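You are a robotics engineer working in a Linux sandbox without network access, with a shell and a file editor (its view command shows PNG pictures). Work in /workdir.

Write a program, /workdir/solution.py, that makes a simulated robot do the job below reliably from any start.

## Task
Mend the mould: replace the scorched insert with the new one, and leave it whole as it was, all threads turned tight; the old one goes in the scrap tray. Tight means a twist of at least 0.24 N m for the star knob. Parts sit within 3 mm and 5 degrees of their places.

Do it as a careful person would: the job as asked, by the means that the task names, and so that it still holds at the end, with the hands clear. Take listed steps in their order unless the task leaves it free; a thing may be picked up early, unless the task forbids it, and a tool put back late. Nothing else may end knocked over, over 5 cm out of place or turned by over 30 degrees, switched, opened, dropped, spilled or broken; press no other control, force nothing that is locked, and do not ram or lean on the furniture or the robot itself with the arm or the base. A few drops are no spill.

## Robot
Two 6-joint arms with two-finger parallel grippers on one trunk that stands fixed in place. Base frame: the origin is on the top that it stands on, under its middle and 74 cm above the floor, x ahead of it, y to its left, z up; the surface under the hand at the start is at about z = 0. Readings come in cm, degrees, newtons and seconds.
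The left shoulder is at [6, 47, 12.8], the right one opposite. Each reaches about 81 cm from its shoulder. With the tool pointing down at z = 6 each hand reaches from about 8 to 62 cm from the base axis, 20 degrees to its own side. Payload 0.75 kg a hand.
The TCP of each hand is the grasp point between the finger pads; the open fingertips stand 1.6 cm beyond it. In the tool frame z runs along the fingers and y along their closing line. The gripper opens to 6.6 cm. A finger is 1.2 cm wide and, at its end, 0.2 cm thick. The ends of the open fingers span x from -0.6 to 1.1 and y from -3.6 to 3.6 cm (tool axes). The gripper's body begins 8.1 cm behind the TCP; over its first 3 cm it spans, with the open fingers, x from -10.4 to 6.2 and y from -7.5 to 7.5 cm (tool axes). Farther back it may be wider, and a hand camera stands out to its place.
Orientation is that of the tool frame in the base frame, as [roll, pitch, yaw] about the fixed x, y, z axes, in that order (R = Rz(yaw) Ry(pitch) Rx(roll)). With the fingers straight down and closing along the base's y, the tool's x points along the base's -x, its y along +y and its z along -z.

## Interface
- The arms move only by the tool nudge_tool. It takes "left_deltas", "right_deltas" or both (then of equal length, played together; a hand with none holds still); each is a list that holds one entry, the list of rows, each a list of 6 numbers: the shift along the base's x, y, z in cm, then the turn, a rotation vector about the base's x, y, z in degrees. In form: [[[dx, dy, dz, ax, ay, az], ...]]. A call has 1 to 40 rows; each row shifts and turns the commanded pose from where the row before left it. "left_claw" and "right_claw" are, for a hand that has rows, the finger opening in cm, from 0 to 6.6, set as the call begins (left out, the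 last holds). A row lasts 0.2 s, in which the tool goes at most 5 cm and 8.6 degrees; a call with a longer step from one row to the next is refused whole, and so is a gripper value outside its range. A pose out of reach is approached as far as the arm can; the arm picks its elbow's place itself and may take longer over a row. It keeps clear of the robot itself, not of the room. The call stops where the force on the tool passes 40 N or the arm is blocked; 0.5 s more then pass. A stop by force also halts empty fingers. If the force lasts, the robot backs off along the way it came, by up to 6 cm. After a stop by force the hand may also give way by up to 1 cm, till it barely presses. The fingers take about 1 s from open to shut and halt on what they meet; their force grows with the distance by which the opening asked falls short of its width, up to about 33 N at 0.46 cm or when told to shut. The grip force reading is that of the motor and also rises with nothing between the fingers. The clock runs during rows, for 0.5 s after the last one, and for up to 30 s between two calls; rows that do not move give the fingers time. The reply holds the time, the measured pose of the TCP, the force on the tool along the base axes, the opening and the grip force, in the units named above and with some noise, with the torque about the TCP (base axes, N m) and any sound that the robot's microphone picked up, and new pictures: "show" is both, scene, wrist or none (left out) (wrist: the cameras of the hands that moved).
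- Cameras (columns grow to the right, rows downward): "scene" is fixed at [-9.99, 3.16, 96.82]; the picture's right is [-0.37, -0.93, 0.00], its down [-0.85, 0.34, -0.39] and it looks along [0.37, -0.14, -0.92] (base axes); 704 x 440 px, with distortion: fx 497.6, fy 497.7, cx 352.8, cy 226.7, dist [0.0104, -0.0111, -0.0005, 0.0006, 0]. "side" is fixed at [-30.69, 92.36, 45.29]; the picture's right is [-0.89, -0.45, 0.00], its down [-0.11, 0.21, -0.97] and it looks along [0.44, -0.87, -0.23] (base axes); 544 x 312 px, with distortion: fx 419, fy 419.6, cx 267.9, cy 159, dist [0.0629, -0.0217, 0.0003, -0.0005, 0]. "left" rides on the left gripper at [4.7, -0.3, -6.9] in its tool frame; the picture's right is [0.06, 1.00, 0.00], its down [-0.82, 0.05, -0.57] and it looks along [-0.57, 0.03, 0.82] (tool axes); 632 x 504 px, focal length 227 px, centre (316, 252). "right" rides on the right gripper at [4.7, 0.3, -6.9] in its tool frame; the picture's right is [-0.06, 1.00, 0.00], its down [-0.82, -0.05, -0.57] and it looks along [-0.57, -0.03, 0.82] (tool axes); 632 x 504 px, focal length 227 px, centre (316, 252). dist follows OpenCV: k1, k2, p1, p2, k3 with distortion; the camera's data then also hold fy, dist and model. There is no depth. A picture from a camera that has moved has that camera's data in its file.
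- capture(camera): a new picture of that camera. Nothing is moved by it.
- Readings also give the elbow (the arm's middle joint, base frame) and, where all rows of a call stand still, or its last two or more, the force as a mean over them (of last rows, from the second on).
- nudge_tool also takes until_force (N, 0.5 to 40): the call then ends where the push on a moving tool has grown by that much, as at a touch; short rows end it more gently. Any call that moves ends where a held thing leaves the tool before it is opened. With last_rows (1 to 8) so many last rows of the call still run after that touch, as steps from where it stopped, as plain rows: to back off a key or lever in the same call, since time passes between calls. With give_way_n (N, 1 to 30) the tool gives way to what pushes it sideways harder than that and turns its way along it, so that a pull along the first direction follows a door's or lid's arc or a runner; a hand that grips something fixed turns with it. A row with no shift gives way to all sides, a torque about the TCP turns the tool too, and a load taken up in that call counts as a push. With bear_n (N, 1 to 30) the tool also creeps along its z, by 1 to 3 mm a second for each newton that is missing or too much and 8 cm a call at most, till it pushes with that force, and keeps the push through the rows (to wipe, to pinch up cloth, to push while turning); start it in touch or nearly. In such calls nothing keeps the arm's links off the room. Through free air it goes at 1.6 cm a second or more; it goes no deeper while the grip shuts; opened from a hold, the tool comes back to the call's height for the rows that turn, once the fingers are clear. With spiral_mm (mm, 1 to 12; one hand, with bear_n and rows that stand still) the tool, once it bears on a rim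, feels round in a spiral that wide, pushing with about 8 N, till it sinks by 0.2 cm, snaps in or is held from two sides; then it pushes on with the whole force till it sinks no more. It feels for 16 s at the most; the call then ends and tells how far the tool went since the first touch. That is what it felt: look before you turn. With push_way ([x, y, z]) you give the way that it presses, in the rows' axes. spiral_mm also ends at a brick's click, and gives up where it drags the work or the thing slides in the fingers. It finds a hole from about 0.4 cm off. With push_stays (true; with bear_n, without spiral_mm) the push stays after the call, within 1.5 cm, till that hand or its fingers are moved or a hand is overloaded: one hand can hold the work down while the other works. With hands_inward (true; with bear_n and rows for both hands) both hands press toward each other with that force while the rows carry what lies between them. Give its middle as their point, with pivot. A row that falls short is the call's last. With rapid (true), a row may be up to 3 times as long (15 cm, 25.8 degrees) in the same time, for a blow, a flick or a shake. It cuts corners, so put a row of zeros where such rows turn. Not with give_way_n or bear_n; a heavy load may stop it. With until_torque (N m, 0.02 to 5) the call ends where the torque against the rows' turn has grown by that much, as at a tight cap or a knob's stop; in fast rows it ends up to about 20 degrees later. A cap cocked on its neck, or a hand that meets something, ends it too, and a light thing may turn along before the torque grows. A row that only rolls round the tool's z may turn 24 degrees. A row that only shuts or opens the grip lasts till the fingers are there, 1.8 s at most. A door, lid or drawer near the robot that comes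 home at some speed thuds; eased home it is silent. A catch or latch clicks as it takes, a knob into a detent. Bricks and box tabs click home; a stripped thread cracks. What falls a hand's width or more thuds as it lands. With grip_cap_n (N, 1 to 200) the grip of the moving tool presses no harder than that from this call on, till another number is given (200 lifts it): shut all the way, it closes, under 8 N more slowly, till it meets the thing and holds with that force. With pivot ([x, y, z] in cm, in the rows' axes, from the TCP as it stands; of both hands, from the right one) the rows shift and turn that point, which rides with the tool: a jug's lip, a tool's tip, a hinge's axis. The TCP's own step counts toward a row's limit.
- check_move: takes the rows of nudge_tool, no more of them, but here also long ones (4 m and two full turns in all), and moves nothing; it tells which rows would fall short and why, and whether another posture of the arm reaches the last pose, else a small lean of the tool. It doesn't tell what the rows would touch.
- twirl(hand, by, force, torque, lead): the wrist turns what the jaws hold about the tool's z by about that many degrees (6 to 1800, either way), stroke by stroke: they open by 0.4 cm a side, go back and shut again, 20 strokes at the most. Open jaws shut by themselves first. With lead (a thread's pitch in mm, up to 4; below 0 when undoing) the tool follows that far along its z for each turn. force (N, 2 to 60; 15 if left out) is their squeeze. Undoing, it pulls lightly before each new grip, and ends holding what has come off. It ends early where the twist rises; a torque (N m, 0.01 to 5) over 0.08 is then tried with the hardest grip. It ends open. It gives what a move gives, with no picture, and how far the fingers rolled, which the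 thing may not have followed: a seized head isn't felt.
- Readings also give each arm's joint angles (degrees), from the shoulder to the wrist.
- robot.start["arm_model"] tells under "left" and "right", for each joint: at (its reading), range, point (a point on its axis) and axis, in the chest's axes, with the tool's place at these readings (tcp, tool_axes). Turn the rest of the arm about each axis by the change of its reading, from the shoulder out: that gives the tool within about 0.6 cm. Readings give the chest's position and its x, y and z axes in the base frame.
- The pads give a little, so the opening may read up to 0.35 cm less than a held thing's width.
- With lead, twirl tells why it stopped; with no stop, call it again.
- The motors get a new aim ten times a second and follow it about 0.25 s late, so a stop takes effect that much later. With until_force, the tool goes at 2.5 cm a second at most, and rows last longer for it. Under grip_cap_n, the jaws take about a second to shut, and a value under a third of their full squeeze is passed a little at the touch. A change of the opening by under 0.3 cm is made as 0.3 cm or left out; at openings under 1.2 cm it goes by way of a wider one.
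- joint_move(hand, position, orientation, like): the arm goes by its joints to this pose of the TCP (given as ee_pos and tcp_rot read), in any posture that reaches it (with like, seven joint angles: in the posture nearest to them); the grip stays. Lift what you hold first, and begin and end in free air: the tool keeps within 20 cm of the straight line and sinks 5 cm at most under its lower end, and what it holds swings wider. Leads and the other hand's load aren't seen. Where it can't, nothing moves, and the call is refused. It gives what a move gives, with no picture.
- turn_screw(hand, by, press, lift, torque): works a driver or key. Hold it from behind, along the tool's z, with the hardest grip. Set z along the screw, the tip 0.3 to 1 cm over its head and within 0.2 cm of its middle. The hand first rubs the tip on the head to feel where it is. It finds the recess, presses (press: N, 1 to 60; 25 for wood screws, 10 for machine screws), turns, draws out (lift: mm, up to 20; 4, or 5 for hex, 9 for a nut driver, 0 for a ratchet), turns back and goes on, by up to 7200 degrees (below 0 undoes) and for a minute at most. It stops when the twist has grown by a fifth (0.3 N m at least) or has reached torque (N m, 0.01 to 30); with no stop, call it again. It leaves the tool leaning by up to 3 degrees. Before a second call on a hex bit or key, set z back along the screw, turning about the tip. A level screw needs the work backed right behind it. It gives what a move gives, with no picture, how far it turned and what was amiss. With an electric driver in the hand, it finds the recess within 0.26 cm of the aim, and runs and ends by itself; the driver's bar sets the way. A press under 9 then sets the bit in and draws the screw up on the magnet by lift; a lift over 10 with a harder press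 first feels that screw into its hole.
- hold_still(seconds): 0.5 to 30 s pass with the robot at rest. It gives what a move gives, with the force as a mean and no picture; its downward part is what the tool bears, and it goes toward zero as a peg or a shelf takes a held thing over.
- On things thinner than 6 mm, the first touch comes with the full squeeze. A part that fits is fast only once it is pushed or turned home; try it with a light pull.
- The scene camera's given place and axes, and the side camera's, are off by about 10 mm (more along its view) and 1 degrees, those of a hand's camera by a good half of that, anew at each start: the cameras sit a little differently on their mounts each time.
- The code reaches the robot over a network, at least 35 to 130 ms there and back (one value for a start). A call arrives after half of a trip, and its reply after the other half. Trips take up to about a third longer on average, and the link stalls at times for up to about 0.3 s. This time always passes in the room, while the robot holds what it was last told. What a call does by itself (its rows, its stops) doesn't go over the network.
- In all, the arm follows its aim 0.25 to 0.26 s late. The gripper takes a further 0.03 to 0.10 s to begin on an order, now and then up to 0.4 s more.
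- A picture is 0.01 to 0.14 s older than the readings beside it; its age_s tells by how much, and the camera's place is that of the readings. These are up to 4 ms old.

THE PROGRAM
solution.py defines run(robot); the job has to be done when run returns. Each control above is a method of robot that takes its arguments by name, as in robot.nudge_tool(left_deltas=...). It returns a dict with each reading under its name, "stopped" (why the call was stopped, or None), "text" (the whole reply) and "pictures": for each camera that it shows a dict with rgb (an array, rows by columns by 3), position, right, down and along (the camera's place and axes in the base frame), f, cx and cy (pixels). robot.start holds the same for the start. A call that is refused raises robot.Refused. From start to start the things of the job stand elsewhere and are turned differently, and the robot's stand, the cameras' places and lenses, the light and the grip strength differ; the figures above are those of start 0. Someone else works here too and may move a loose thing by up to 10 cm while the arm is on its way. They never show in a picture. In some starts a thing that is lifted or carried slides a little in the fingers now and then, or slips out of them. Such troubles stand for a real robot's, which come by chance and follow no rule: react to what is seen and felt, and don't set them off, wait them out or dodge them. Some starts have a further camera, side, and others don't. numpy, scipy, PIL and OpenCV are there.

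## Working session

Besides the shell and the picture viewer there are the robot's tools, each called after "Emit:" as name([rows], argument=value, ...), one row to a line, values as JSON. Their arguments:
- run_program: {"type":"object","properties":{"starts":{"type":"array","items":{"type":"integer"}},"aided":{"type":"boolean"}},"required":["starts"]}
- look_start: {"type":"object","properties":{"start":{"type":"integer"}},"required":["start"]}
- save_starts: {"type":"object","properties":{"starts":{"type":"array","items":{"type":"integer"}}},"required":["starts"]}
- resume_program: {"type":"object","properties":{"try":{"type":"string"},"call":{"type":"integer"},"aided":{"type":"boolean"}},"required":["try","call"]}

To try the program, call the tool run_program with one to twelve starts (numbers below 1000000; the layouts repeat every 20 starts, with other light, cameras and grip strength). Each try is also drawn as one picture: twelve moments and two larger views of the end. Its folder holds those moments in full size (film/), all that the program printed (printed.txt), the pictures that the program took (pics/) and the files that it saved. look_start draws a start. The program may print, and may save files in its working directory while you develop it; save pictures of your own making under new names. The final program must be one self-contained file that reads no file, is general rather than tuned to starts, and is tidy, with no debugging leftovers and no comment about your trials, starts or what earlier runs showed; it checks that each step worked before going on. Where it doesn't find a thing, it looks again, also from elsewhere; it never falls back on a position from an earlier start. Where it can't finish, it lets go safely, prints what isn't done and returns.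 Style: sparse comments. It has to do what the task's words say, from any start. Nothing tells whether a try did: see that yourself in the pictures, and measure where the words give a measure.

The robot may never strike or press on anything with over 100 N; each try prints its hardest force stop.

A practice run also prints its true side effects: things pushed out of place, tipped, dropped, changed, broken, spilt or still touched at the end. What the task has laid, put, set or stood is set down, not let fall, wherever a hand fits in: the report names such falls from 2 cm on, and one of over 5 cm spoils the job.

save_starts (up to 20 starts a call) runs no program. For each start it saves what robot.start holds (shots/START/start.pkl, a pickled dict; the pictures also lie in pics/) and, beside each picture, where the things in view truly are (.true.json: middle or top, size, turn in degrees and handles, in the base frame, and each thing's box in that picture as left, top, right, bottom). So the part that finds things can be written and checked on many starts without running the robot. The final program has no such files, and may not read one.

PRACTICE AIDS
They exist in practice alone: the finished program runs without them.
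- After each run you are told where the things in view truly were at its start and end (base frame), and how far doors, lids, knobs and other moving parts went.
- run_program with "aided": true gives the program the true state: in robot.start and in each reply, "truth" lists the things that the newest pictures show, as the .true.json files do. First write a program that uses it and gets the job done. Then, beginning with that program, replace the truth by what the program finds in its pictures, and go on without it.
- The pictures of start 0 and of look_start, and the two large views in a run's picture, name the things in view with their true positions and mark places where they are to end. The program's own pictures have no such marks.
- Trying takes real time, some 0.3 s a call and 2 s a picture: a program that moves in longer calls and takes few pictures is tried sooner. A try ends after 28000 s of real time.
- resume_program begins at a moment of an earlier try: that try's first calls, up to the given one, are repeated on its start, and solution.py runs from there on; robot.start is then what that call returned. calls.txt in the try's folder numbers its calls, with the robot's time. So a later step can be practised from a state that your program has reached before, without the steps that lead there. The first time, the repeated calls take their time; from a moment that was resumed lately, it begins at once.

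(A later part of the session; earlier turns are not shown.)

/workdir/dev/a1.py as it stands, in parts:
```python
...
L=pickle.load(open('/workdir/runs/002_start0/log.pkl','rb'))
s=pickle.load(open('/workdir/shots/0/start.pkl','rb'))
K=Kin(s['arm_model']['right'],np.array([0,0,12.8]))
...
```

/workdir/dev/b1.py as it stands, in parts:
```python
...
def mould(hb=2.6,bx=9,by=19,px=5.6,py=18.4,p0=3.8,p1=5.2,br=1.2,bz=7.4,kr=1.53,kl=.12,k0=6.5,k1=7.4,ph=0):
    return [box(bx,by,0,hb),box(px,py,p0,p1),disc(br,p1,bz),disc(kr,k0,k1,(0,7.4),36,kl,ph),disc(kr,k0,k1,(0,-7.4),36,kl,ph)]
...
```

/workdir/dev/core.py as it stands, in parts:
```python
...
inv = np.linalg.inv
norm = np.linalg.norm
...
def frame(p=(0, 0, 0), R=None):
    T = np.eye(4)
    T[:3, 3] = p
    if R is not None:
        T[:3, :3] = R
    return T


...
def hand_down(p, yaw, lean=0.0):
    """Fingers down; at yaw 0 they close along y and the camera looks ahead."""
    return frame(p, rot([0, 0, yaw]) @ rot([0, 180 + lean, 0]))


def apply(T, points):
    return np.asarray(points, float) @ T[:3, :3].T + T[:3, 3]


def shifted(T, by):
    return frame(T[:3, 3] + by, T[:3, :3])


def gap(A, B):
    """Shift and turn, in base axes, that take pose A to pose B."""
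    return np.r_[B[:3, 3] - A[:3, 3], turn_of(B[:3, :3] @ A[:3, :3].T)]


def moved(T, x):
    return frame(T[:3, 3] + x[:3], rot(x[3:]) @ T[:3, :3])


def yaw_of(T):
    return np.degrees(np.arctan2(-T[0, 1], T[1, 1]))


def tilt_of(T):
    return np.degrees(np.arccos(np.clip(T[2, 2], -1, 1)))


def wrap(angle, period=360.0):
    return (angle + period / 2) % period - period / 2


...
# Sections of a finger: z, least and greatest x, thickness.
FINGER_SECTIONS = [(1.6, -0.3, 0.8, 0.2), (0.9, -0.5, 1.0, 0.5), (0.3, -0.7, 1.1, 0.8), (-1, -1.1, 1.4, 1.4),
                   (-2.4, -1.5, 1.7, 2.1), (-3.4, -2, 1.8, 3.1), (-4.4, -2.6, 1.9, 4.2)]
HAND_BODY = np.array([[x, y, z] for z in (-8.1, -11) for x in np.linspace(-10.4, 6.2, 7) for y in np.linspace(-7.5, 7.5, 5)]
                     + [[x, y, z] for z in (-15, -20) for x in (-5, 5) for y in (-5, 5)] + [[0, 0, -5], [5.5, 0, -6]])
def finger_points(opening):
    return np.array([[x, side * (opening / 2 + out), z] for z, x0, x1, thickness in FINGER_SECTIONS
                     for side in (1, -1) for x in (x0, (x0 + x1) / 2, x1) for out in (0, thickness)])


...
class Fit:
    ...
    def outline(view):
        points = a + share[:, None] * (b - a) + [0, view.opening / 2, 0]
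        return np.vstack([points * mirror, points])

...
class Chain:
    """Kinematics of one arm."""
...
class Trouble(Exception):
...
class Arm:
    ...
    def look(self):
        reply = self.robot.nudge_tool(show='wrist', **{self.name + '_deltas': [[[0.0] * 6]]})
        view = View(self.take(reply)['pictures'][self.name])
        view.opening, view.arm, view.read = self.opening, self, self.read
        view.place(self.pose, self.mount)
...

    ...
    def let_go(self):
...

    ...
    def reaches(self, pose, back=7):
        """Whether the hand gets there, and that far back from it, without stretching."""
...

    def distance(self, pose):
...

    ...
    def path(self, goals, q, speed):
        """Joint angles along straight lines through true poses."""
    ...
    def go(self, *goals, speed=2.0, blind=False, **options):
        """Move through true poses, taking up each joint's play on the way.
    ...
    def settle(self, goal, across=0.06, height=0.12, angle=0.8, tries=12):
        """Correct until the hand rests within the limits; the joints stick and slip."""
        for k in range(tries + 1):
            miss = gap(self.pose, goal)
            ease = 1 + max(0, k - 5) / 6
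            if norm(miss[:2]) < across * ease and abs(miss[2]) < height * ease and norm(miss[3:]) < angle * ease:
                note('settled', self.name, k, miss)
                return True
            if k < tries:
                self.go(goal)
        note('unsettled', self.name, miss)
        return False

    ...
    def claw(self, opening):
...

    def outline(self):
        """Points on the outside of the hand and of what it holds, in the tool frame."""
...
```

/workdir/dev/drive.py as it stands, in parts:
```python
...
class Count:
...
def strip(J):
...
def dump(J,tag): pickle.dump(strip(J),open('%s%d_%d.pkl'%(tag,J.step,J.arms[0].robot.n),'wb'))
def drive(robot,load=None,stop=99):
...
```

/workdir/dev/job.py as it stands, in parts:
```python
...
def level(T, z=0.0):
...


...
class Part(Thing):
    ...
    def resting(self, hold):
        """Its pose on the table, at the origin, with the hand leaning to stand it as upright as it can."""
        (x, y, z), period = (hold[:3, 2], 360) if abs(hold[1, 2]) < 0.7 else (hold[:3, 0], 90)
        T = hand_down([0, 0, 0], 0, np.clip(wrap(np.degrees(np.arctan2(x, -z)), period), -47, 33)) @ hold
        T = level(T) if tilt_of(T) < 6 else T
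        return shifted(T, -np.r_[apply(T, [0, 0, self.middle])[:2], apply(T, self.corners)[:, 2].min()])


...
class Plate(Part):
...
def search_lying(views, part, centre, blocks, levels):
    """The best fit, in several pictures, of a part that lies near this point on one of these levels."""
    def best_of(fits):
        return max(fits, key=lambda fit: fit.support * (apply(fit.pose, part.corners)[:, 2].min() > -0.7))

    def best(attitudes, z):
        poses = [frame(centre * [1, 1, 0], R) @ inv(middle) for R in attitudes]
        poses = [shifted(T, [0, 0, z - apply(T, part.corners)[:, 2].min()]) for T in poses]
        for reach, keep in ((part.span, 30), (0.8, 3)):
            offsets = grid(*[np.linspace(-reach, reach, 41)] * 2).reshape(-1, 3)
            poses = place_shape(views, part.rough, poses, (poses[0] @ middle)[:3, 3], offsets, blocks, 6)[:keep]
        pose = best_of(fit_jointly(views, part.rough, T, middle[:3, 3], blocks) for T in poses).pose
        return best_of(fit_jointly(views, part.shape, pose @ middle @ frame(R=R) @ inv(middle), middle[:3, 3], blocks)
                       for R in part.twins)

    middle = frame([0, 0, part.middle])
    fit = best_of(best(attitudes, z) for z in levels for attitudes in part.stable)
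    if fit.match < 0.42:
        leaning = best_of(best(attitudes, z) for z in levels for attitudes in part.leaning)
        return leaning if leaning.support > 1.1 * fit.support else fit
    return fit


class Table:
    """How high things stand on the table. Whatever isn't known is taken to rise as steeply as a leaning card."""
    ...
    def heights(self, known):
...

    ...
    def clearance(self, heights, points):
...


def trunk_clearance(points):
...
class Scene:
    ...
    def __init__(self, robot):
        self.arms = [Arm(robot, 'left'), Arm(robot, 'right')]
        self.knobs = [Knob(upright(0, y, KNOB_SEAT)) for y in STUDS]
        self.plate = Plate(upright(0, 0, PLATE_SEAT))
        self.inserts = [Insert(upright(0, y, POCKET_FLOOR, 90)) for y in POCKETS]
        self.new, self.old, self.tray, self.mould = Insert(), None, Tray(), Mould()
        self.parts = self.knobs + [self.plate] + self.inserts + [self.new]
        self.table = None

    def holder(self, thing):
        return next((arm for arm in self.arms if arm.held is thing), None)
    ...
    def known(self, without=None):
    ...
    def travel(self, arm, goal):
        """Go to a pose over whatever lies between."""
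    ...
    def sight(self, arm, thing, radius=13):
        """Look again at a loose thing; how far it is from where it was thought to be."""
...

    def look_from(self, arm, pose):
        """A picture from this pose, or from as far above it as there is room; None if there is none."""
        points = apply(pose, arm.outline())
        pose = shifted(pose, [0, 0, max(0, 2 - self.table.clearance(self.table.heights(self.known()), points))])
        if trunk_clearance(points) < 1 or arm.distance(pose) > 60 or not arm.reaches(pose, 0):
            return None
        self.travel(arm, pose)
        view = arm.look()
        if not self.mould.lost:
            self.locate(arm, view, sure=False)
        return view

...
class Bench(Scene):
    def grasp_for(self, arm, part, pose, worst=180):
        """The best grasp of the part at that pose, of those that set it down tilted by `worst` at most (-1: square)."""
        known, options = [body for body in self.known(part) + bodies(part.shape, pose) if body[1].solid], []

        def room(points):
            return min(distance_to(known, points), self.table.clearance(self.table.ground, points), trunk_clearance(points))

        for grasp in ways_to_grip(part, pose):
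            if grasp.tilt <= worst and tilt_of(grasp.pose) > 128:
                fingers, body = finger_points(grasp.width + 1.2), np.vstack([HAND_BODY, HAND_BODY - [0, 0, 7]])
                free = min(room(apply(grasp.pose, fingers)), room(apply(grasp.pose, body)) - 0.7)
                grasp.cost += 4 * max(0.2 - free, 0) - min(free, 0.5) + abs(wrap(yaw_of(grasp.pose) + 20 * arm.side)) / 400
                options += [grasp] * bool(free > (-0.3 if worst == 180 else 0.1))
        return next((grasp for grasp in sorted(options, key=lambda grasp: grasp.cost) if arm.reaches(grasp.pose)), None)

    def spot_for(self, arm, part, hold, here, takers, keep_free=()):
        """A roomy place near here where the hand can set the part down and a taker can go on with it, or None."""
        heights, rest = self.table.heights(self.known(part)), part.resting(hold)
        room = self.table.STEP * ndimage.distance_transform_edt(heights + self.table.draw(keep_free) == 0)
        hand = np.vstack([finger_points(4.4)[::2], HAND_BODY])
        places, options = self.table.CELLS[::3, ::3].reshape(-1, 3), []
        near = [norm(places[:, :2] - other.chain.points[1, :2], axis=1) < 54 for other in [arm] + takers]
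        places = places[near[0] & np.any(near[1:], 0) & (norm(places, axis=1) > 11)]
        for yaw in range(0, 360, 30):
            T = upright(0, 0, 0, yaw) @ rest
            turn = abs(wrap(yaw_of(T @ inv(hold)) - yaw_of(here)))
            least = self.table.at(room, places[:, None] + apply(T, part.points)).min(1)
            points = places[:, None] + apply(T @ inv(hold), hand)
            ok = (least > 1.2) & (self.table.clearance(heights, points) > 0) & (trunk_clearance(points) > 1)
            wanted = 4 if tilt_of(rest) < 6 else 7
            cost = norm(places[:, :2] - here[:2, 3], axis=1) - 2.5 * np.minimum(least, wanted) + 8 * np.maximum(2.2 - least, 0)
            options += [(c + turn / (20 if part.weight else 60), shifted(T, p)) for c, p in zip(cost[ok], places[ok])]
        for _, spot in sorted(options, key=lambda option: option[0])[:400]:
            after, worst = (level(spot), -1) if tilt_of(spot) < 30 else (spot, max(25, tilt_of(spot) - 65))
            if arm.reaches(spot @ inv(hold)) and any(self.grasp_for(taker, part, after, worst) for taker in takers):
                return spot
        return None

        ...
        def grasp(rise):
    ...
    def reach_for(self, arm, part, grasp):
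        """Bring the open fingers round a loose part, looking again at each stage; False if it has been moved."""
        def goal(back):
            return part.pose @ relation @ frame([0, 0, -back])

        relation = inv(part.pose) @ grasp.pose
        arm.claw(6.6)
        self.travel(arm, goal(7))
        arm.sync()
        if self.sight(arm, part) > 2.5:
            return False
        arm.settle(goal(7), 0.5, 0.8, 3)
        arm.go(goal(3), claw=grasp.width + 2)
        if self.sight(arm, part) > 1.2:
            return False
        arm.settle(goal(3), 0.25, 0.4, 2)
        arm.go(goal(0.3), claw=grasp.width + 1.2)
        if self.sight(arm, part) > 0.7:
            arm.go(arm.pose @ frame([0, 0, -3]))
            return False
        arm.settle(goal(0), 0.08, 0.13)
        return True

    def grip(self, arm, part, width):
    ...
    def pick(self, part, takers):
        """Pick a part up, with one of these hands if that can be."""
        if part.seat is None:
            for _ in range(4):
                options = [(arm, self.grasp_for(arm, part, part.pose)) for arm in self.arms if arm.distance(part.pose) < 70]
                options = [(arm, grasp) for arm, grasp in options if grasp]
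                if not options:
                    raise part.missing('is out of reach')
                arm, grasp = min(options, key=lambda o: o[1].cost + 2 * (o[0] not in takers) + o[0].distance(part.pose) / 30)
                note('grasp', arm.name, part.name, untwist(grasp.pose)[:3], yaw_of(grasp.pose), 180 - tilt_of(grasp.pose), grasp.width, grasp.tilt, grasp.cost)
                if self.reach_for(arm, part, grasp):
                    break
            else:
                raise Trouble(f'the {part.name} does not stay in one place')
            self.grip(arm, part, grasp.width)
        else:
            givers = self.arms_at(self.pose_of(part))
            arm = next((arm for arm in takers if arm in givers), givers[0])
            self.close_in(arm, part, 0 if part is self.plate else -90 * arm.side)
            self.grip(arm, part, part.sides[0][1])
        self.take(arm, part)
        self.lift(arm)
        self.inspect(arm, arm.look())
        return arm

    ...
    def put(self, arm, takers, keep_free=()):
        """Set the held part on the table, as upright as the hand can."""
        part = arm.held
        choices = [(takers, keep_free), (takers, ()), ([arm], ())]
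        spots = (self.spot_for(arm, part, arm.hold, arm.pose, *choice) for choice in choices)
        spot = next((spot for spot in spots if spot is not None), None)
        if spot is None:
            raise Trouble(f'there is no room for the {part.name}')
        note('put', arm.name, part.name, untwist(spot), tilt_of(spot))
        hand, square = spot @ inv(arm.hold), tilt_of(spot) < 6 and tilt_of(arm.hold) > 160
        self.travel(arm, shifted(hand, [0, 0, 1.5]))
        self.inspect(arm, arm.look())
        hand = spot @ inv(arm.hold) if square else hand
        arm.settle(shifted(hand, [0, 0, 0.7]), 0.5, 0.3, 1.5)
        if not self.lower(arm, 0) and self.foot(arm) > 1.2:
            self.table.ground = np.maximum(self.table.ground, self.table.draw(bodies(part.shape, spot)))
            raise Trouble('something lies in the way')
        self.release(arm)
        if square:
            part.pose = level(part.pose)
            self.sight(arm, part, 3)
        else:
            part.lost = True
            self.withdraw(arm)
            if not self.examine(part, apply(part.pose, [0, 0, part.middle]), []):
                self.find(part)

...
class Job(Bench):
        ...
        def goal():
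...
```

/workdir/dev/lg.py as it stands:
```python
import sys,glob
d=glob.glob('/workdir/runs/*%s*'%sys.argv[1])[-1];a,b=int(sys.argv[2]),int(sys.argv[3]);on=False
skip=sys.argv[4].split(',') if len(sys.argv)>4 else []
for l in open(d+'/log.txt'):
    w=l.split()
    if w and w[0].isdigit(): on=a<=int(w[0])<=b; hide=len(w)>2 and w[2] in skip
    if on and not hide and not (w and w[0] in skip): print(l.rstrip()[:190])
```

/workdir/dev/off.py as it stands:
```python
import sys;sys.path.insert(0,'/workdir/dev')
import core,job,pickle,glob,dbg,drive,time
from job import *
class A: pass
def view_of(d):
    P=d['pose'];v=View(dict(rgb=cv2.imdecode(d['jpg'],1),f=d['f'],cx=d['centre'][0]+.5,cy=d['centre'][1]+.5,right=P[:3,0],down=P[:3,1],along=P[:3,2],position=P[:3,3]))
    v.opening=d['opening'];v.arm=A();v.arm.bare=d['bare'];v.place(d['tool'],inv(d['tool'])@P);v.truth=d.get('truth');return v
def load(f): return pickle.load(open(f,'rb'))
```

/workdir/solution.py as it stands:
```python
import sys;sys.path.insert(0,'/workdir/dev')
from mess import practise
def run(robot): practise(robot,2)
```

```bash
cd /workdir; grep -v "feel" runs/024_start94/log.txt | awk '/--- recover/{p=1} p' | cut -c1-200 | grep -v glimpse; echo; python3 dev/lg.py 024_start96 214 236 glimpse | cut -c1-200; echo; python3 dev/lg.py 024_start101 238 256 glimpse | cut -c1-200; ls runs/024_start101 runs/024_start96
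```

```text
 127   236 --- recover
 128   237 travel left [22.62  0.55 13.22] [18. 33. 20.] yaw -30.00 z 13.22 0 [13.22 13.72 14.22 14.72]
 129   240 travel right [ 19.09 -33.01  20.03] [20.17 -7.16 19.  ] yaw -0.00 z 19.00 0 [19.  19.5 20.  20.5]
 131   244 travel right [20.45 -6.97 19.01] [20.17  0.84 19.  ] yaw -0.00 z 19.00 0 [19.  19.5 20.  20.5]
 133   247 patches star knob [ 23.5 -23.    3.9] [0.47]
 133   247 travel right [20.11  0.9  18.91] [ 22.28 -20.26  11.5 ] yaw -66.04 z 11.50 0 [11.5 12.  12.5 13. ]
 135   251 travel right [ 22.34 -20.27  11.26] [ 21.73 -25.43  11.5 ] yaw 53.96 z 11.26 0 [11.26 11.76 12.26 12.76]
 137   257 travel right [ 21.67 -25.92  11.35] [ 26.48 -23.32  11.5 ] yaw 173.96 z 11.35 0 [11.35 11.85 12.35 12.85]
 139   262 examine star knob [ 23.5 -23.    3.9] [ 22.58 -21.12   4.33  89.15  32.89 -60.54] 89.16 0.24 369
      true-fit [3.5  8.89 1.96] true [26.0, -13.5, 6.3] yaw -90.00 tilt 0 fit tilt 89.16 mould [26.  -6.1] -0.00
 139   262 travel right [ 26.74 -23.01  11.7 ] [22.31  1.19 14.35] yaw -51.59 z 11.70 0 [11.7 12.2 12.7 13.2]
 141   301 travel right [22.18  1.58 14.07] [23.07 -3.95 14.35] yaw 68.41 z 14.07 0 [14.07 14.57 15.07 15.57]
 143   307 travel right [22.99 -4.31 14.61] [27.14 -0.72 14.35] yaw -171.59 z 14.35 0 [14.35 14.85 15.35 15.85]
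 145   312 examine star knob [24.17 -1.16  6.75] [20.41  0.6   4.04 22.07 82.83 24.66] 84.87 0.26 266
      true-fit [-13.65  -1.53  -2.95] true [8.2, -1.1, 1.2] yaw 85.00 tilt 180 fit tilt 84.87 mould [26.  -6.1] -0.00
 145   312 travel right [27.02 -0.66 14.28] [21. -8. 28.] yaw -0.00 z 14.28 0 [14.28 14.78 15.28 15.78]
 147   349 patches star knob [ 8.5 -1.   1.1] [1.01]
 147   349 travel right [21.22 -8.03 28.32] [12. -8. 28.] yaw -0.00 z 28.00 0 [28.  28.5 29.  29.5]
 149   353 patches star knob [ 8.5 -1.   1.1] [1.17]
 149   353 travel right [12.35 -7.92 28.08] [ 18. -33.  20.] yaw 30.00 z 20.00 0 [20.   21.45 21.   21.5 ]
 150   358 travel left [17.99 33.08 20.  ] [21.  8. 28.] yaw -0.00 z 20.00 0 [20.  20.5 21.  21.5]
 152   362 patches star knob [ 8.5 -1.   1.1] [1.18]
 152   362 travel left [20.98  8.05 28.01] [12.  8. 28.] yaw -0.00 z 28.00 0 [28.  28.5 29.  29.5]
 154   366 patches star knob [ 8.5 -1.   1.1] [1.32]
 154   366 travel left [12.16  7.83 27.86] [18. 33. 20.] yaw -30.00 z 20.00 0 [20.   25.74 21.   21.5 ]
 155   372 travel right [ 17.89 -32.91  20.13] [30. -8. 28.] yaw -0.00 z 20.13 0 [20.13 20.63 21.13 21.63]
 157   376 patches star knob [ 8.5 -1.   1.1] [1.27]
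 157   376 travel right [29.75 -8.28 27.88] [ 18. -33.  20.] yaw 30.00 z 20.00 0 [20.  20.5 21.  21.5]
 158   381 travel left [18.   32.97 19.91] [30.  8. 28.] yaw -0.00 z 19.91 0 [19.91 20.41 20.91 21.41]
 160   384 patches star knob [ 8.5 -1.   1.1] [1.23]
 160   384 travel left [29.91  8.18 27.78] [18. 33. 20.] yaw -30.00 z 20.00 0 [20.  20.5 21.  21.5]
 161   389 travel right [ 18.04 -32.96  20.06] [ 21. -22.  28.] yaw -0.00 z 20.06 0 [20.06 20.56 21.06 21.56]
 163   393 patches star knob [ 8.5 -1.   1.1] [1.19]
 163   393 travel right [ 21.19 -22.21  28.08] [ 12. -22.  28.] yaw -0.00 z 28.00 0 [28.  28.5 29.  29.5]
 165   398 patches star knob [ 8.5 -1.   1.1] [1.33]
 165   398 travel right [ 12.33 -21.7   27.94] [ 18. -33.  20.] yaw 30.00 z 20.00 0 [20.  20.5 21.  21.5]
 166   403 travel left [18.02 32.96 20.03] [21. 22. 28.] yaw -0.00 z 20.03 0 [20.03 20.53 21.03 21.53]
 168   406 patches star knob [ 8.5 -1.   1.1] [1.29]
 168   406 travel left [21.1  21.98 28.22] [18. 33. 20.] yaw -30.00 z 20.00 0 [20.  20.5 21.  21.5]
 169   411 travel right [ 17.95 -33.04  19.95] [ 30. -22.  28.] yaw -0.00 z 19.95 0 [19.95 20.45 20.95 21.45]
 171   414 patches star knob [ 8.5 -1.   1.1] [1.26]
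 171   414 travel right [ 29.69 -22.37  27.82] [ 18. -33.  20.] yaw 30.00 z 20.00 0 [20.  20.5 21.  21.5]
 172   419 travel left [18.14 33.04 20.  ] [12. 22. 28.] yaw -0.00 z 20.00 0 [20.  20.5 21.  21.5]
 174   423 patches star knob [ 8.5 -1.   1.1] [1.37]
 174   423 travel left [12.03 21.9  28.29] [30. 22. 28.] yaw -0.00 z 28.00 0 [28.  28.5 29.  29.5]
 176   429 patches star knob [ 8.5 -1.   1.1] [1.33]
 176   429 FAILED Traceback (most recent call last):
  File "/workdir/dev/mess.py", line 43, in practise
    lay(J,part,rng,note,mode==0);note('--- recover');J.recover()
                                                     ~~~~~~~~~^^
  File "/workdir/dev/mess.py", line 33, in recover2
    return recover(J)
  File "/workdir/dev/job.py", line 722, in recover
    self.find(thing)
    ~~~~~~~~~^^^^^^^
  File "/workdir/dev/job.py", line 485, in find
    raise Trouble(f'the {thing.name} was not found')
core.Trouble: the star knob was not found


 214   417 examine new insert [18.5  5.5  1.1] [  18.2     4.44    1.08 -100.91   43.56  103.83] 89.51 0.57 406
      true-fit [0.07 0.12 0.01] true [17.4, 5.2, 1.1] yaw 136.00 tilt 90 fit tilt 89.51 mould [26.1  3.8] -0.00
 214   417 grasp left new insert [17.37  5.3   1.99] 136.17 2.85 3.00 42.51 4.48
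 215   425 travel left [16.52  3.1   8.88] [17.61  5.55  8.98] yaw 136.17 z 8.88 0 [ 8.88 23.78  9.88 10.38]
 217   434 sight left new insert [ 18.22   4.42   1.21 -34.84 -83.24 -33.03] 0.52 108
      true-fit [ 0.05  0.14 -0.14] true [17.4, 5.2, 1.1] yaw 136.00 tilt 90 fit tilt 88.59 mould [26.1  3.8] -0.00
 217   434 settled left 0 [ 0.07  0.18  0.    1.43 -0.01 -0.11]
 219   437 sight left new insert [ 18.23   4.47   1.09 -33.72 -83.05 -33.12] 0.54 107
      true-fit [ 0.06  0.11 -0.04] true [17.4, 5.2, 1.1] yaw 136.00 tilt 90 fit tilt 88.00 mould [26.1  3.8] -0.00
 219   437 settled left 0 [ 0.03  0.09  0.    0.56 -0.03  0.88]
 221   439 sight left new insert [ 18.23   4.49   1.03 -33.26 -83.09 -33.69] 0.62 107
      true-fit [0.06 0.08 0.03] true [17.4, 5.2, 1.1] yaw 136.00 tilt 90 fit tilt 87.81 mould [26.1  3.8] -0.00
 222   441 stopped stopped in row 3 (left hand): the force on the tool passed its limit at 47 N (the readings are from after the stop); the commanded pose is now the measured one
 223   442 stopped stopped in row 3 (left hand): the force on the tool passed its limit at 42 N (the readings are from after the stop); the commanded pose is now the measured one
 233   454 stopped stopped in row 3 (left hand): the force on the tool passed its limit at 44 N (the readings are from after the stop); the commanded pose is now the measured one
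 233   454 unsettled left [-0.03  0.56 -2.41  3.12  0.6  -0.02]
 234   456 bad grip 0.00
 234   456 trouble the new insert was not gripped

 238   453 examine new insert [ 14.5 -21.    1.1] [ 13.58 -20.6    1.15 104.11 -40.43 100.61] 91.81 0.50 492
      true-fit [ 0.04  0.04 -0.01] true [14.3, -21.9, 1.1] yaw 136.00 tilt 90 fit tilt 91.81 mould [21. -6.] -0.00
 238   453 grasp right new insert [ 14.74 -21.66   1.94] -42.81 24.00 3.00 20.81 1.11
 239   459 travel right [ 17.38 -20.06   8.78] [ 16.85 -23.56   8.33] yaw -42.81 z 8.33 0 [8.33 8.83 9.33 9.83]
 241   467 sight right new insert [ 13.53 -21.51   0.88 103.28 -41.3   99.48] 0.62 72
      true-fit [0.12 0.97 0.26] true [14.3, -21.9, 1.1] yaw 136.00 tilt 90 fit tilt 91.89 mould [21. -6.] -0.00
 242   468 settled right 1 [ 0.2  -0.01  0.02 -0.06  0.24 -0.23]
 244   471 sight right new insert [ 13.33 -21.44   0.79 103.74 -41.56  98.91] 0.58 120
      true-fit [0.33 0.9  0.36] true [14.3, -21.9, 1.1] yaw 136.00 tilt 90 fit tilt 92.44 mould [21. -6.] -0.00
 244   471 settled right 0 [ 0.19 -0.03 -0.13  0.17  0.47 -0.8 ]
 246   473 sight right new insert [ 13.28 -21.51   0.84  99.29 -39.12 102.51] 0.55 120
      true-fit [0.38 0.97 0.22] true [14.3, -21.9, 1.1] yaw 136.00 tilt 90 fit tilt 87.77 mould [21. -6.] -0.00
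 250   478 settled right 4 [-0.03  0.02  0.09  0.03  0.   -0.11]
 253   480 inspect right new insert [0.59 0.01 1.68] [ -71.52   -0.49 -164.97] 0.61 130
      true-fit [-0.04  1.07  0.39] true [14.2, -22.0, 2.5] yaw -138.00 tilt 90 fit tilt 66.70 mould [21. -6.] -0.00
 253   480 trouble there is no room for the new insert
 254   482 trouble there is no room for the new insert
 255   484 trouble there is no room for the new insert
 256   485 trouble there is no room for the new insert
runs/024_start101:
calls.txt
film
film.png
learn.txt
log.txt
pics
printed.txt
rc20_120.pkl
rc20_167.pkl
rc21_225.pkl
rc21_253.pkl
rc21_254.pkl
rc21_255.pkl
rc21_256.pkl
rc21_257.pkl
rc21_258.pkl
solution.py
tr21_259.pkl
v

runs/024_start96:
calls.txt
film
film.png
learn.txt
log.txt
pics
printed.txt
rc20_130.pkl
rc21_203.pkl
rc21_234.pkl
rc21_268.pkl
solution.py
v
```

```bash
cd /workdir/dev; cat > t9.py <<'E'
from off import *
J=load('/workdir/runs/024_start101/rc21_253.pkl')
arm=J.arms[1];part=arm.held;hold=arm.hold
print(np.round(hold,2));rest=part.resting(hold);print(np.round(rest,2),tilt_of(rest),180-tilt_of(rest@inv(hold)))
H=rest@inv(hold);print(np.round(apply(H,finger_points(4.4))[:,2].min(),2),apply(H,HAND_BODY)[:,2].min())
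E
python3 t9.py
```

```text
[[ 0.68  0.01 -0.73  0.59]
 [ 0.   -1.   -0.01  0.01]
 [-0.73  0.   -0.68  1.68]
 [ 0.    0.    0.    1.  ]]
[[-1. -0.  0.  0.]
 [ 0. -1.  0.  0.]
 [ 0.  0.  1.  0.]
 [ 0.  0.  0.  1.]] 0.0 46.877362147976214
-0.12 1.6620078743431363
```

```bash
cd /workdir/dev; python3 - <<'E'
j=open('job.py').read()
def rep(a,b,n=1):
    global j
    assert j.count(a)>=1,a
    j=j.replace(a,b)
rep('''        T = hand_down([0, 0, 0], 0, np.clip(wrap(np.degrees(np.arctan2(x, -z)), period), -47, 33)) @ hold
        T = level(T) if tilt_of(T) < 6 else T
        return shifted(T, -np.r_[apply(T, [0, 0, self.middle])[:2], apply(T, self.corners)[:, 2].min()])
''','''        for lean in np.linspace(np.clip(wrap(np.degrees(np.arctan2(x, -z)), period), -47, 33), 0, 6):
            T = hand_down([0, 0, 0], 0, lean) @ hold
            T = level(T) if tilt_of(T) < 6 else T
            T = shifted(T, -np.r_[apply(T, [0, 0, self.middle])[:2], apply(T, self.corners)[:, 2].min()])
            if apply(T @ inv(hold), finger_points(3))[:, 2].min() > 0.05:
                break
        return T
''')
rep('''        return max(fits, key=lambda fit: fit.support * (apply(fit.pose, part.corners)[:, 2].min() > -0.7))
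''','''        return max(fits, key=lambda fit: fit.match * fit.count ** 0.25 * (apply(fit.pose, part.corners)[:, 2].min() > -0.7))
''')
rep('''        return leaning if leaning.support > 1.1 * fit.support else fit
''','''        return best_of([fit, leaning]) if leaning.match > fit.match + 0.03 else fit
''')
old=j[j.index('    def look_from'):j.index('        self.travel(arm, pose)\n        view = arm.look()')]
rep(old,'''    def look_from(self, arm, pose):
        """A picture from this pose, or from as far above it and from the trunk as there is room; None if there is none."""
        while trunk_clearance(apply(pose, arm.outline())) < 1.5:
            pose = shifted(pose, [1, np.sign(pose[1, 3]) / 2, 0])
        room = self.table.clearance(self.table.heights(self.known()), apply(pose, arm.outline()))
        pose = shifted(pose, [0, 0, max(0, 2 - room)])
        if arm.distance(pose) > 60 or not arm.reaches(pose, 0):
            return None
''')
rep('''                grasp.cost += 4 * max(0.2 - free, 0) - min(free, 0.5) + abs(wrap(yaw_of(grasp.pose) + 20 * arm.side)) / 400
                options += [grasp] * bool(free > (-0.3 if worst == 180 else 0.1))
''','''                grasp.cost += 15 * max(0.15 - free, 0) - min(free, 0.5) + abs(wrap(yaw_of(grasp.pose) + 20 * arm.side)) / 400
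                grasp.cost += sum(4 for T in self.blocked if norm(T[:3, 3] - pose[:3, 3]) < 4 and abs(T[:3, 1] @ grasp.pose[:3, 1]) > 0.9)
                options += [grasp] * bool(free > (-0.5 if worst == 180 else 0.1))
''')
rep('''        self.table = None

    def holder''','''        self.table, self.blocked = None, []

    def holder''')
rep('''        arm.go(goal(0.3), claw=grasp.width + 1.2)
        if self.sight(arm, part) > 0.7:
            arm.go(arm.pose @ frame([0, 0, -3]))
            return False
        arm.settle(goal(0), 0.08, 0.13)
        return True
''','''        arm.claw(grasp.width + 1.2)
        if not arm.go(goal(0.3), until_force=25) or norm(gap(arm.pose, goal(0.3))[:3]) > 1:
            self.blocked.append(goal(0))
        elif self.sight(arm, part) < 0.7:
            if arm.settle(goal(0), 0.08, 0.13) or norm(gap(arm.pose, goal(0))[:3]) < 0.4:
                return True
            self.blocked.append(goal(0))
        arm.go(arm.pose @ frame([0, 0, -3]))
        return False
''')
rep('''False if it has been moved."""''','''False if it must be begun anew."""''')
rep('''        near = [norm(places[:, :2] - other.chain.points[1, :2], axis=1) < 54 for other in [arm] + takers]
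        places = places[near[0] & np.any(near[1:], 0) & (norm(places, axis=1) > 11)]
''','''        near = [norm(places[:, :2] - other.chain.points[1, :2], axis=1) < 54 for other in [arm] + (takers or [arm])]
        places = places[near[0] & np.any(near[1:], 0) & (norm(places, axis=1) > 11)]
''')
rep('''            if arm.reaches(spot @ inv(hold)) and any(self.grasp_for(taker, part, after, worst) for taker in takers):
''','''            if arm.reaches(spot @ inv(hold)) and (not takers or any(self.grasp_for(taker, part, after, worst) for taker in takers)):
''')
rep("choices = [(takers, keep_free), (takers, ()), ([arm], ())]","choices = [(takers, keep_free), (takers, ()), ([arm], ()), ([], ())]")
rep("raise Trouble(f'the {part.name} does not stay in one place')\n            self.grip","raise Trouble(f'the fingers do not get round the {part.name}')\n            self.grip")
rep("hand = np.vstack([finger_points(4.4)[::2], HAND_BODY])","hand = np.vstack([finger_points(4.4)[::5], HAND_BODY])")
open('job.py','w').write(j)
j=open('core.py').read()
rep('''            if k < tries:
                self.go(goal)
''','''            if k < tries and not self.go(goal):
                raise Trouble('the hand met something')
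''')
rep('''    return np.array([[x, side * (opening / 2 + out), z] for z, x0, x1, thickness in FINGER_SECTIONS
                     for side in (1, -1) for x in (x0, (x0 + x1) / 2, x1) for out in (0, thickness)])
''','''    return FINGER_POINTS + np.sign(FINGER_POINTS) * [0, opening / 2, 0]
''')
rep('''FINGER_SECTIONS = [(1.6, -0.3, 0.8, 0.2), (0.9, -0.5, 1.0, 0.5), (0.3, -0.7, 1.1, 0.8), (-1, -1.1, 1.4, 1.4),
                   (-2.4, -1.5, 1.7, 2.1), (-3.4, -2, 1.8, 3.1), (-4.4, -2.6, 1.9, 4.2)]
''','''FINGER_SECTIONS = [(1.6, -0.3, 0.8, 0.2), (1.2, -0.4, 0.9, 0.35), (0.8, -0.55, 1.0, 0.55), (0.3, -0.7, 1.1, 0.8),
                   (-0.3, -0.9, 1.25, 1.1), (-1, -1.1, 1.4, 1.4), (-1.7, -1.3, 1.55, 1.75), (-2.4, -1.5, 1.7, 2.1),
                   (-3.4, -2, 1.8, 3.1), (-4.4, -2.6, 1.9, 4.2)]
FINGER_POINTS = np.array([[x, side * out, z] for z, x0, x1, thickness in FINGER_SECTIONS
                          for side in (1, -1) for x in (x0, (x0 + x1) / 2, x1) for out in (0.01, thickness)])
''')
open('core.py','w').write(j)
E
python3 t9.py; python3 t6.py '024_start100/v/0132' '023_start91/v/01' '024_start101/v/0'
```

```text
[[ 0.68  0.01 -0.73  0.59]
 [ 0.   -1.   -0.01  0.01]
 [-0.73  0.   -0.68  1.68]
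 [ 0.    0.    0.    1.  ]]
[[-0.99 -0.    0.16 -0.2 ]
 [ 0.   -1.   -0.01  0.01]
 [ 0.16 -0.01  0.99  0.19]
 [ 0.    0.    0.    1.  ]] 9.382258381375719 37.50102315083174
0.12 3.2883576383253486
023_start91 0131 star knob 3 [28.6  7.4  6.8] tilt   0.2 m 0.60 300 14s [0.   2.6  5.25 7.33] TRUE [28.3, 7.6, 6.4] 0
023_start91 0168 star knob 3 [37.9 18.5  1.9] tilt  87.7 m 0.41 373 14s [0.] TRUE [37.3, 18.4, 1.5] 90
023_start91 0199 star knob 3 [38.3 18.   1.7] tilt   0.2 m 0.59 299 5s [0.] TRUE [38.0, 18.1, 1.2] 0
024_start10 0132 star knob 3 [22.7  4.2  6.8] tilt   0.4 m 0.61 269 14s [0.   2.6  5.25 6.05] TRUE [22.6, 4.0, 6.4] 0
024_start10 0133 star knob 3 [21.5 12.4  1.9] tilt  88.7 m 0.42 370 4s [0.] TRUE [22.0, 11.6, 1.5] 90
024_start10 0180 star knob 3 [15.7 20.8  1.8] tilt   1.0 m 0.57 297 5s [0.] TRUE [15.8, 20.2, 1.2] 0
024_start10 0238 new inser 3 [ 14.5 -21.4   1.1] tilt  88.5 m 0.53 456 3s [0.] TRUE [14.3, -21.9, 1.1] 90
```

```bash
cd /workdir; grep -H "slipped\|slid" runs/0[12]*/log.txt runs/0[12]*/printed.txt | cut -c1-200 | head -20; grep -H "stopped" runs/01[5-9]*/log.txt runs/02[0-2]*/log.txt | cut -c1-260 | grep -v "torque\|twist" | head
```

```text
runs/020_start63/log.txt:    raise Trouble(f'the {self.held.name} slipped out of the fingers')
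runs/020_start63/log.txt:core.Trouble: the top plate slipped out of the fingers
runs/020_start68/log.txt:    raise Trouble(f'the {self.held.name} slipped out of the fingers')
runs/020_start68/log.txt:core.Trouble: the top plate slipped out of the fingers
runs/020_start70/log.txt:    raise Trouble(f'the {self.held.name} slipped out of the fingers')
runs/020_start70/log.txt:core.Trouble: the scorched insert slipped out of the fingers
runs/021_start74/log.txt: 336   536 trouble the star knob has slid in the fingers
runs/022_start78/log.txt: 369   640 trouble the star knob has slid in the fingers
runs/022_start79/log.txt: 351   573 trouble the star knob has slid in the fingers
runs/020_start62/log.txt: 413   688 stopped stopped in row 12 (right hand): the force on the tool passed its limit at 40 N (the readings are from after the stop); the commanded pose is now the measured one
runs/020_start63/log.txt: 171   333 stopped stopped in row 3 (left hand): the held thing left the tool; the commanded pose is now the measured one
runs/020_start68/log.txt: 186   356 stopped stopped in row 12 (left hand): the held thing left the tool; the commanded pose is now the measured one
runs/020_start70/log.txt: 208   388 stopped stopped in row 5 (right hand): the held thing left the tool; the commanded pose is now the measured one
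runs/020_start71/log.txt: 270   479 stopped stopped in row 2 (left hand): it sank and bears again, or is held from two sides; the commanded pose is now the measured one
runs/022_start78/log.txt: 285   480 stopped stopped in row 2 (left hand): it sank and bears again, or is held from two sides; the commanded pose is now the measured one
runs/022_start83/log.txt: 251   471 stopped stopped in row 2 (left hand): it sank and bears again, or is held from two sides; the commanded pose is now the measured one
```

```bash
cd /workdir; ls runs/020_start63 runs/020_start68 runs/020_start70 | grep -v "^ck"; cat runs/020_start63/solution.py | head; grep -n "class \|def __init__" -A3 dev/job_v1.py | head -90; grep -n "class Arm" -A22 dev/core_v1.py
```

```text
runs/020_start63:
calls.txt
film
film.png
learn.txt
log.txt
pics
printed.txt
solution.py
tr3_171.pkl
v

runs/020_start68:
calls.txt
film
film.png
learn.txt
log.txt
pics
printed.txt
solution.py
tr3_186.pkl
v

runs/020_start70:
calls.txt
film
film.png
learn.txt
log.txt
pics
printed.txt
solution.py
tr5_208.pkl
v
import sys;sys.path.insert(0,'/workdir/dev')
from drive import drive
def run(robot): drive(robot)
25:class Thing:
26-    """A loose thing. It is gripped across its own y; `seat` is its pose on the mould while it sits there."""
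27-
28:    def __init__(self, name, shape, size, colour, period=180, grip=0.0, width=None, weight=0.0, home=None):
29-        self.name, self.shape, self.size, self.colour, self.period = name, shape, size, colour, period
30-        self.grip, self.width, self.weight = grip, width, weight
31-        self.home, self.seat, self.pose = home, home, None
--
69:class Table:
70-    """How high things stand on the table. Whatever isn't known is taken to rise as steeply as a leaning card."""
71-    STEP, CORNER = 0.5, np.array([-4, -46])
72-    CELLS = grid(np.arange(-4, 66, STEP), np.arange(-46, 46, STEP))
--
74:    def __init__(self, views, known):
75-        bare = np.any([coloured(view, self.CELLS, 'bare') for view in views], 0)
76-        bare = ndimage.binary_closing(bare | (ndimage.distance_transform_edt(self.draw(known) == 0) < 1.8 / self.STEP), iterations=2)
77-        patches, _ = ndimage.label(ndimage.binary_opening(bare, iterations=2))
--
105:class Bench:
106-    """Both arms, and what is known of the things before them."""
107-
108:    def __init__(self, robot):
109-        self.arms = [Arm(robot, 'left'), Arm(robot, 'right')]
110-        self.knobs = [a_knob(upright(0, y, KNOB_SEAT)) for y in STUDS]
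111-        self.plate = Thing('top plate', PLATE, (5.6, 18.4, 1.45), 'metal', grip=3.3, width=(2.45, 3.0), weight=3.8,
--
445:class Job(Bench):
446-
447-    def survey(self):
448-        for arm in self.arms:
434:class Arm:
435-    """One arm. `read` is what its motors tell, `pose` where the hand truly is."""
436-    LEAST = np.array([[-0.8, -1.5, -1.5, -0.6, -0.8, -0.8], [0.6, 2.5, 1.0, 0.5, 0.6, 0.6]])
437-    WIDTH = np.array([[0.1, 1.0, 0.3, 0.05, 0.15, 0.1], [0.6, 4.5, 1.6, 0.4, 0.9, 0.7]])
438-
439-    def __init__(self, robot, name):
440-        start = robot.start
441-        self.robot, self.name, self.side = robot, name, 1 if name == 'left' else -1
442-        self.chain = Chain(start['arm_model'][name], frame(start['chest position'], np.array(start['chest axes']).T))
443-        self.error = np.zeros(6)
444-        self.take(start)
445-        self.command, self.aimed, self.meant, self.home = self.read, self.q, self.q, self.q
446-        self.least, self.width = np.array([[-0.1, 0.15, -0.25, -0.05, -0.1, -0.15], [0.3, 2.6, 1.0, 0.15, 0.5, 0.3]])
447-        self.drag, self.synced, self.parked = {1: 3.3, -1: 2.0}, False, False
448-        self.held, self.hold, self.weight, self.bare, self.located = None, None, 0.0, None, False
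449-        s = self.side
450-        axes = np.array([[0.06 * s, 0.998, 0], [-0.8165, 0.049 * s, -0.5753], [-0.5742, 0.0345 * s, 0.818]]).T
451-        self.mount = frame([4.7, -0.3 * s, -6.87], Rotation.from_matrix(axes).as_matrix())
452-
453-    def take(self, reply):
454-        value = lambda key: reply[self.name + '_' + key]
455-        self.reply = reply
456-        self.read = frame(value('ee_pos'), Rotation.from_euler('xyz', value('tcp_rot'), degrees=True).as_matrix())
```

```bash
cd /workdir/dev; cat > conv.py <<'E'
from off import *
import pickle
class Stub:
    def __setstate__(s,d): s.__dict__.update(d)
class U(pickle.Unpickler):
    def find_class(s,m,n):
        return Stub if m in('job','core','drive') else super().find_class(m,n)
class Fake: start=pickle.load(open('/workdir/shots/0/start.pkl','rb'));Refused=Exception
for f in glob.glob('/workdir/runs/020_start*/tr*.pkl'):
    O=U(open(f,'rb')).load()
    if not any(a.held for a in O.arms) or O.step not in(3,5): continue
    R=drive.Count(Fake,O.arms[0].robot.n);J=Job(R);J.step=O.step
    pairs=list(zip(J.knobs+[J.plate]+J.inserts+[J.new,J.tray],O.knobs+[O.plate]+O.inserts+[O.new,O.tray]))
    for n,o in pairs: n.pose,n.seat=o.pose,o.seat
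    J.mould.pose=O.mould if isinstance(O.mould,np.ndarray) else O.mould.pose
    if O.old is not None:
        J.old=next(n for n,o in pairs if o is O.old);J.old.name,J.old.colour,J.new.home='scorched insert','brown',J.old.home
    J.table=Table();J.table.ground=O.table.ground;J.table.bare=O.table.ground==0
    for a,o in zip(J.arms,O.arms):
        ch=Chain.__new__(Chain);ch.__dict__.update(o.chain.__dict__)
        for k,v in o.__dict__.items():
            if k not in('robot','held','chain'): setattr(a,k,v)
        a.chain=ch
        if o.held:
            a.held=next(n for n,p in pairs if p is o.held);a.let_go().lost=True
    out=f.replace('/tr','/rc');pickle.dump(drive.strip(J),open(out,'wb'));print(out,[p.name for p in J.parts if p.lost])
E
python3 conv.py; cat > ../solution.py <<'E'
import sys;sys.path.insert(0,'/workdir/dev')
from drive import drive
def run(robot): drive(robot,load='/workdir/runs/020_start63/rc3_171.pkl',stop=4)
E
```

```text
/workdir/runs/020_start68/rc3_186.pkl ['top plate']
/workdir/runs/020_start63/rc3_171.pkl ['top plate']
/workdir/runs/020_start61/rc3_180.pkl ['top plate']
/workdir/runs/020_start70/rc5_208.pkl ['scorched insert']
```

Emit:
resume_program(try="020_start63", call=171, aided=true)

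```text
start 63: the program ran to its end; ended at 423 s after 37 calls; force stops 0; side effects: none; picture: runs/025_start63/film.png
truly, at the start (base frame, cm): insert middle [21.0, 19.9, 1.2], turned -179.0 degrees; mould top plate middle [16.0, 4.0, 5.6], turned -90.0 degrees; star knob middle [16.0, 11.4, 6.3], turned -90.0 degrees; star knob middle [16.0, -3.4, 6.3], turned -90.0 degrees; scrap tray top [10.5, -19.9, 0.4], turned -84.0 degrees; leaflet middle [37.7, 14.4, 13.3], turned -94.0 degrees; mould bolster middle [16.0, 4.0, 3.1], turned -90.0 degrees; scrap tray middle [10.5, -19.9, 1.4], turned -84.0 degrees; stock jar middle [51.8, -39.0, 5.5], turned 130.0 degrees
truly, at the end (base frame, cm): insert middle [16.1, 8.3, 2.6], turned -90.0 degrees; insert middle [16.1, 5.5, 2.6], turned -90.0 degrees; insert middle [21.0, 19.9, 1.2], turned -179.0 degrees; insert middle [16.1, -0.1, 2.6], turned -90.0 degrees; mould top plate middle [4.8, 17.2, 1.8], turned -90.0 degrees; star knob middle [13.8, 20.1, 1.2], turned -91.0 degrees; star knob middle [19.9, -11.3, 1.2], turned -150.0 degrees; scorched insert middle [16.1, 2.7, 2.6], turned -90.0 degrees; scrap tray top [10.5, -19.9, 0.4], turned -84.0 degrees; mould bolster middle [16.1, 4.1, 3.1], turned -90.0 degrees; scrap tray middle [10.5, -19.9, 1.4], turned -84.0 degrees; leaflet middle [37.7, 14.4, 13.3], turned -94.0 degrees; stock jar middle [51.8, -39.0, 5.5], turned 130.0 degrees; stock jar middle [53.0, -49.0, 5.5], turned 90.0 degrees
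```

```bash
cd /workdir; grep -v "feel\|glimpse" runs/025_start63/log.txt | cut -c1-200; cat > solution.py <<'E'
import sys;sys.path.insert(0,'/workdir/dev')
from drive import drive
def run(robot): drive(robot,load='/workdir/runs/020_start68/rc3_186.pkl',stop=4)
E
```

```text
 174   337 travel left [16.39  3.9  11.97] [12.36  9.78 19.  ] yaw -0.00 z 11.97 0 [11.97 12.47 12.97 13.47]
 176   339 travel left [12.41  9.83 19.1 ] [12.36  1.78 19.  ] yaw -0.00 z 19.00 0 [19.  19.5 20.  20.5]
 178   342 find top plate 0.17 266
 178   342 travel left [12.36  1.91 19.  ] [19.23  2.93 18.4 ] yaw 163.46 z 18.40 1 [ 34.42 104.7   19.4   19.9 ]
 180   353 travel left [19.45  2.74 18.34] [15.66  6.7  18.4 ] yaw -76.54 z 18.34 0 [18.34 18.84 35.24 19.84]
 182   358 travel left [15.72  6.65 18.3 ] [15.18  2.22 18.4 ] yaw 43.46 z 18.30 0 [18.3 18.8 19.3 19.8]
 184   364 examine top plate [16.36  3.78  6.4 ] [16.39  4.04  4.01  0.66  0.54 -0.19] 0.85 0.35 739
      true-fit [-0.21 -0.02 -0.26] true [16.0, 4.1, 5.6] yaw -90.00 tilt 0 fit tilt 0.85 mould [16.1  4. ] -0.00
 184   364 ===== 3 lift off the top plate real 151.45
 185   394 travel left [15.16  2.06 18.28] [16.29  3.89 13.6 ] yaw -0.07 z 13.60 0 [13.6 14.1 14.6 15.1]
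 187   397 locate left [ 0.13 -0.37 -0.3  -0.16 -0.45  3.43] change [ 0.03 -0.11 -0.07  0.09  0.39  0.02] 0.49 394
 189   400 locate left [ 0.18 -0.32 -0.28 -0.18 -0.16  3.47] change [ 0.05  0.06  0.03 -0.02  0.29  0.04] 0.49 377
 189   400 settled left 0 [-0.11  0.05 -0.26  0.17 -0.24  0.06]
 191   402 locate left [ 0.15 -0.28 -0.27 -0.2  -0.29  3.46] change [-0.03  0.03  0.01 -0.03 -0.13 -0.02] 0.51 365
 193   404 settled left 2 [ 0.01 -0.05  0.12 -0.31 -0.2  -0.03]
 196   407 inspect left top plate [0.02 0.   3.19] [-0.04  0.32  0.06] 0.46 269
      true-fit [-0.11  0.05  0.02] true [16.0, 4.1, 6.0] yaw -90.00 tilt 0 fit tilt 0.43 mould [16.1  4. ] -0.00
 196   407 put left top plate [ 5.   17.    0.    0.    0.   -0.06] 0.00
 196   407 travel left [16.32  3.94  7.31] [ 5.   17.    4.69] yaw -0.00 z 10.46 0 [10.46 10.95 11.46 11.95]
 198   412 inspect left top plate [0.03 0.   3.2 ] [0.04 0.47 0.04] 0.46 270
      true-fit [-0.01  0.07 -0.03] true [4.8, 17.1, 3.5] yaw -90.00 tilt 1 fit tilt 0.93 mould [16.1  4.1] -0.00
 199   414 settled left 1 [-0.04  0.1  -0.07  0.43 -0.08  0.02]
 204   419 lower top plate -0.14 0
 208   423 sight left top plate [ 5.02 16.95 -0.02  0.04  0.31 -0.06] 0.43 297
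      true-fit [-0.02  0.05 -0.03] true [4.8, 17.2, 1.8] yaw -90.00 tilt 0 fit tilt 0.32 mould [16.1  4.1] -0.00
 208   423 DONE 192.55
```

Emit:
resume_program(try="020_start68", call=186, aided=true)

```text
start 68: the program ran to its end; ended at 428 s after 38 calls; force stops 0; side effects: none; picture: runs/026_start68/film.png
truly, at the start (base frame, cm): insert middle [20.3, -20.6, 1.2], turned 114.0 degrees; mould top plate middle [31.0, -1.0, 5.6], turned -90.0 degrees; star knob middle [31.0, 6.4, 6.3], turned -90.0 degrees; star knob middle [31.0, -8.4, 6.3], turned -90.0 degrees; scrap tray top [36.0, -27.7, 0.4], turned 85.0 degrees; mould bolster middle [31.0, -1.0, 3.1], turned -90.0 degrees; scrap tray middle [36.0, -27.7, 1.4], turned 85.0 degrees; leaflet middle [58.7, 0.4, 13.3], turned -93.0 degrees
truly, at the end (base frame, cm): insert middle [31.1, 3.1, 2.6], turned -90.0 degrees; insert middle [31.0, 0.3, 2.6], turned -90.0 degrees; insert middle [20.3, -20.6, 1.2], turned 114.0 degrees; insert middle [31.0, -5.3, 2.6], turned -90.0 degrees; mould top plate middle [18.3, -1.0, 1.8], turned -90.0 degrees; star knob middle [30.7, 13.9, 1.2], turned -90.0 degrees; star knob middle [29.1, -15.8, 1.2], turned -150.0 degrees; scorched insert middle [31.0, -2.5, 2.6], turned -90.0 degrees; scrap tray top [36.0, -27.7, 0.4], turned 85.0 degrees; mould bolster middle [31.0, -1.1, 3.1], turned -90.0 degrees; scrap tray middle [36.0, -27.7, 1.4], turned 85.0 degrees; leaflet middle [58.7, 0.4, 13.3], turned -93.0 degrees
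```

```bash
cd /workdir; grep -v "feel\|glimpse\|settled\|travel" runs/026_start68/log.txt | cut -c1-200; python3 dev/mont.py 1 0.5 runs/025_start63/v/*examine.jpg runs/026_start68/v/*examine.jpg; cat > solution.py <<'E'
import sys;sys.path.insert(0,'/workdir/dev')
from drive import drive
def run(robot): drive(robot,load='/workdir/runs/020_start70/rc5_208.pkl',stop=6)
E
```

```text
 194   371 find top plate 0.58 278
 200   386 examine top plate [17.95 -0.92  1.89] [  18.01   -0.91    0.28   -1.58    0.07 -179.44] 1.01 0.52 843
      true-fit [ 0.14  0.14 -0.33] true [18.1, -0.8, 1.8] yaw -89.00 tilt 0 fit tilt 1.01 mould [31.  -1.1] -0.00
 200   386 ===== 3 lift off the top plate real 30.19
 200   386 grasp right top plate [18.13 -0.91  3.58] 0.55 1.01 2.70 -1 -3.20
 203   403 sight right top plate [18.01 -0.87  0.13  0.27  1.28  0.4 ] 0.65 261
      true-fit [ 0.13  0.11 -0.18] true [18.1, -0.8, 1.8] yaw -89.00 tilt 0 fit tilt 1.31 mould [31.  -1.1] -0.00
 205   405 sight right top plate [18.09 -0.81  0.15  0.19  1.37  0.27] 0.53 305
      true-fit [ 0.05  0.05 -0.2 ] true [18.1, -0.8, 1.8] yaw -89.00 tilt 0 fit tilt 1.38 mould [31.  -1.1] -0.00
 208   409 sight right top plate [18.13 -0.81  0.15  0.23  1.39  0.26] 0.52 289
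      true-fit [ 0.    0.05 -0.2 ] true [18.1, -0.8, 1.8] yaw -89.00 tilt 0 fit tilt 1.41 mould [31.  -1.1] -0.00
 212   413 inspect right top plate [0.   0.01 3.18] [-0.5  -0.26  0.  ] 0.58 281
      true-fit [-0.09  0.09 -0.19] true [18.1, -0.8, 4.0] yaw -89.00 tilt 0 fit tilt 1.43 mould [31.  -1.1] -0.00
 212   413 put right top plate [18.5  -1.    0.    0.    0.   -0.01] 0.00
 214   416 inspect right top plate [0.   0.01 3.18] [-0.51 -0.31  0.01] 0.57 281
      true-fit [-0.1  -0.01 -0.14] true [18.3, -1.0, 3.4] yaw -90.00 tilt 1 fit tilt 0.23 mould [31.  -1.1] -0.00
 220   423 lower top plate 0.11 0
 224   428 sight right top plate [18.29 -1.    0.13  0.28  1.1   0.22] 0.53 304
      true-fit [ 0.05  0.04 -0.18] true [18.3, -1.0, 1.8] yaw -90.00 tilt 0 fit tilt 1.14 mould [31.  -1.1] -0.00
 224   428 DONE 63.87
```

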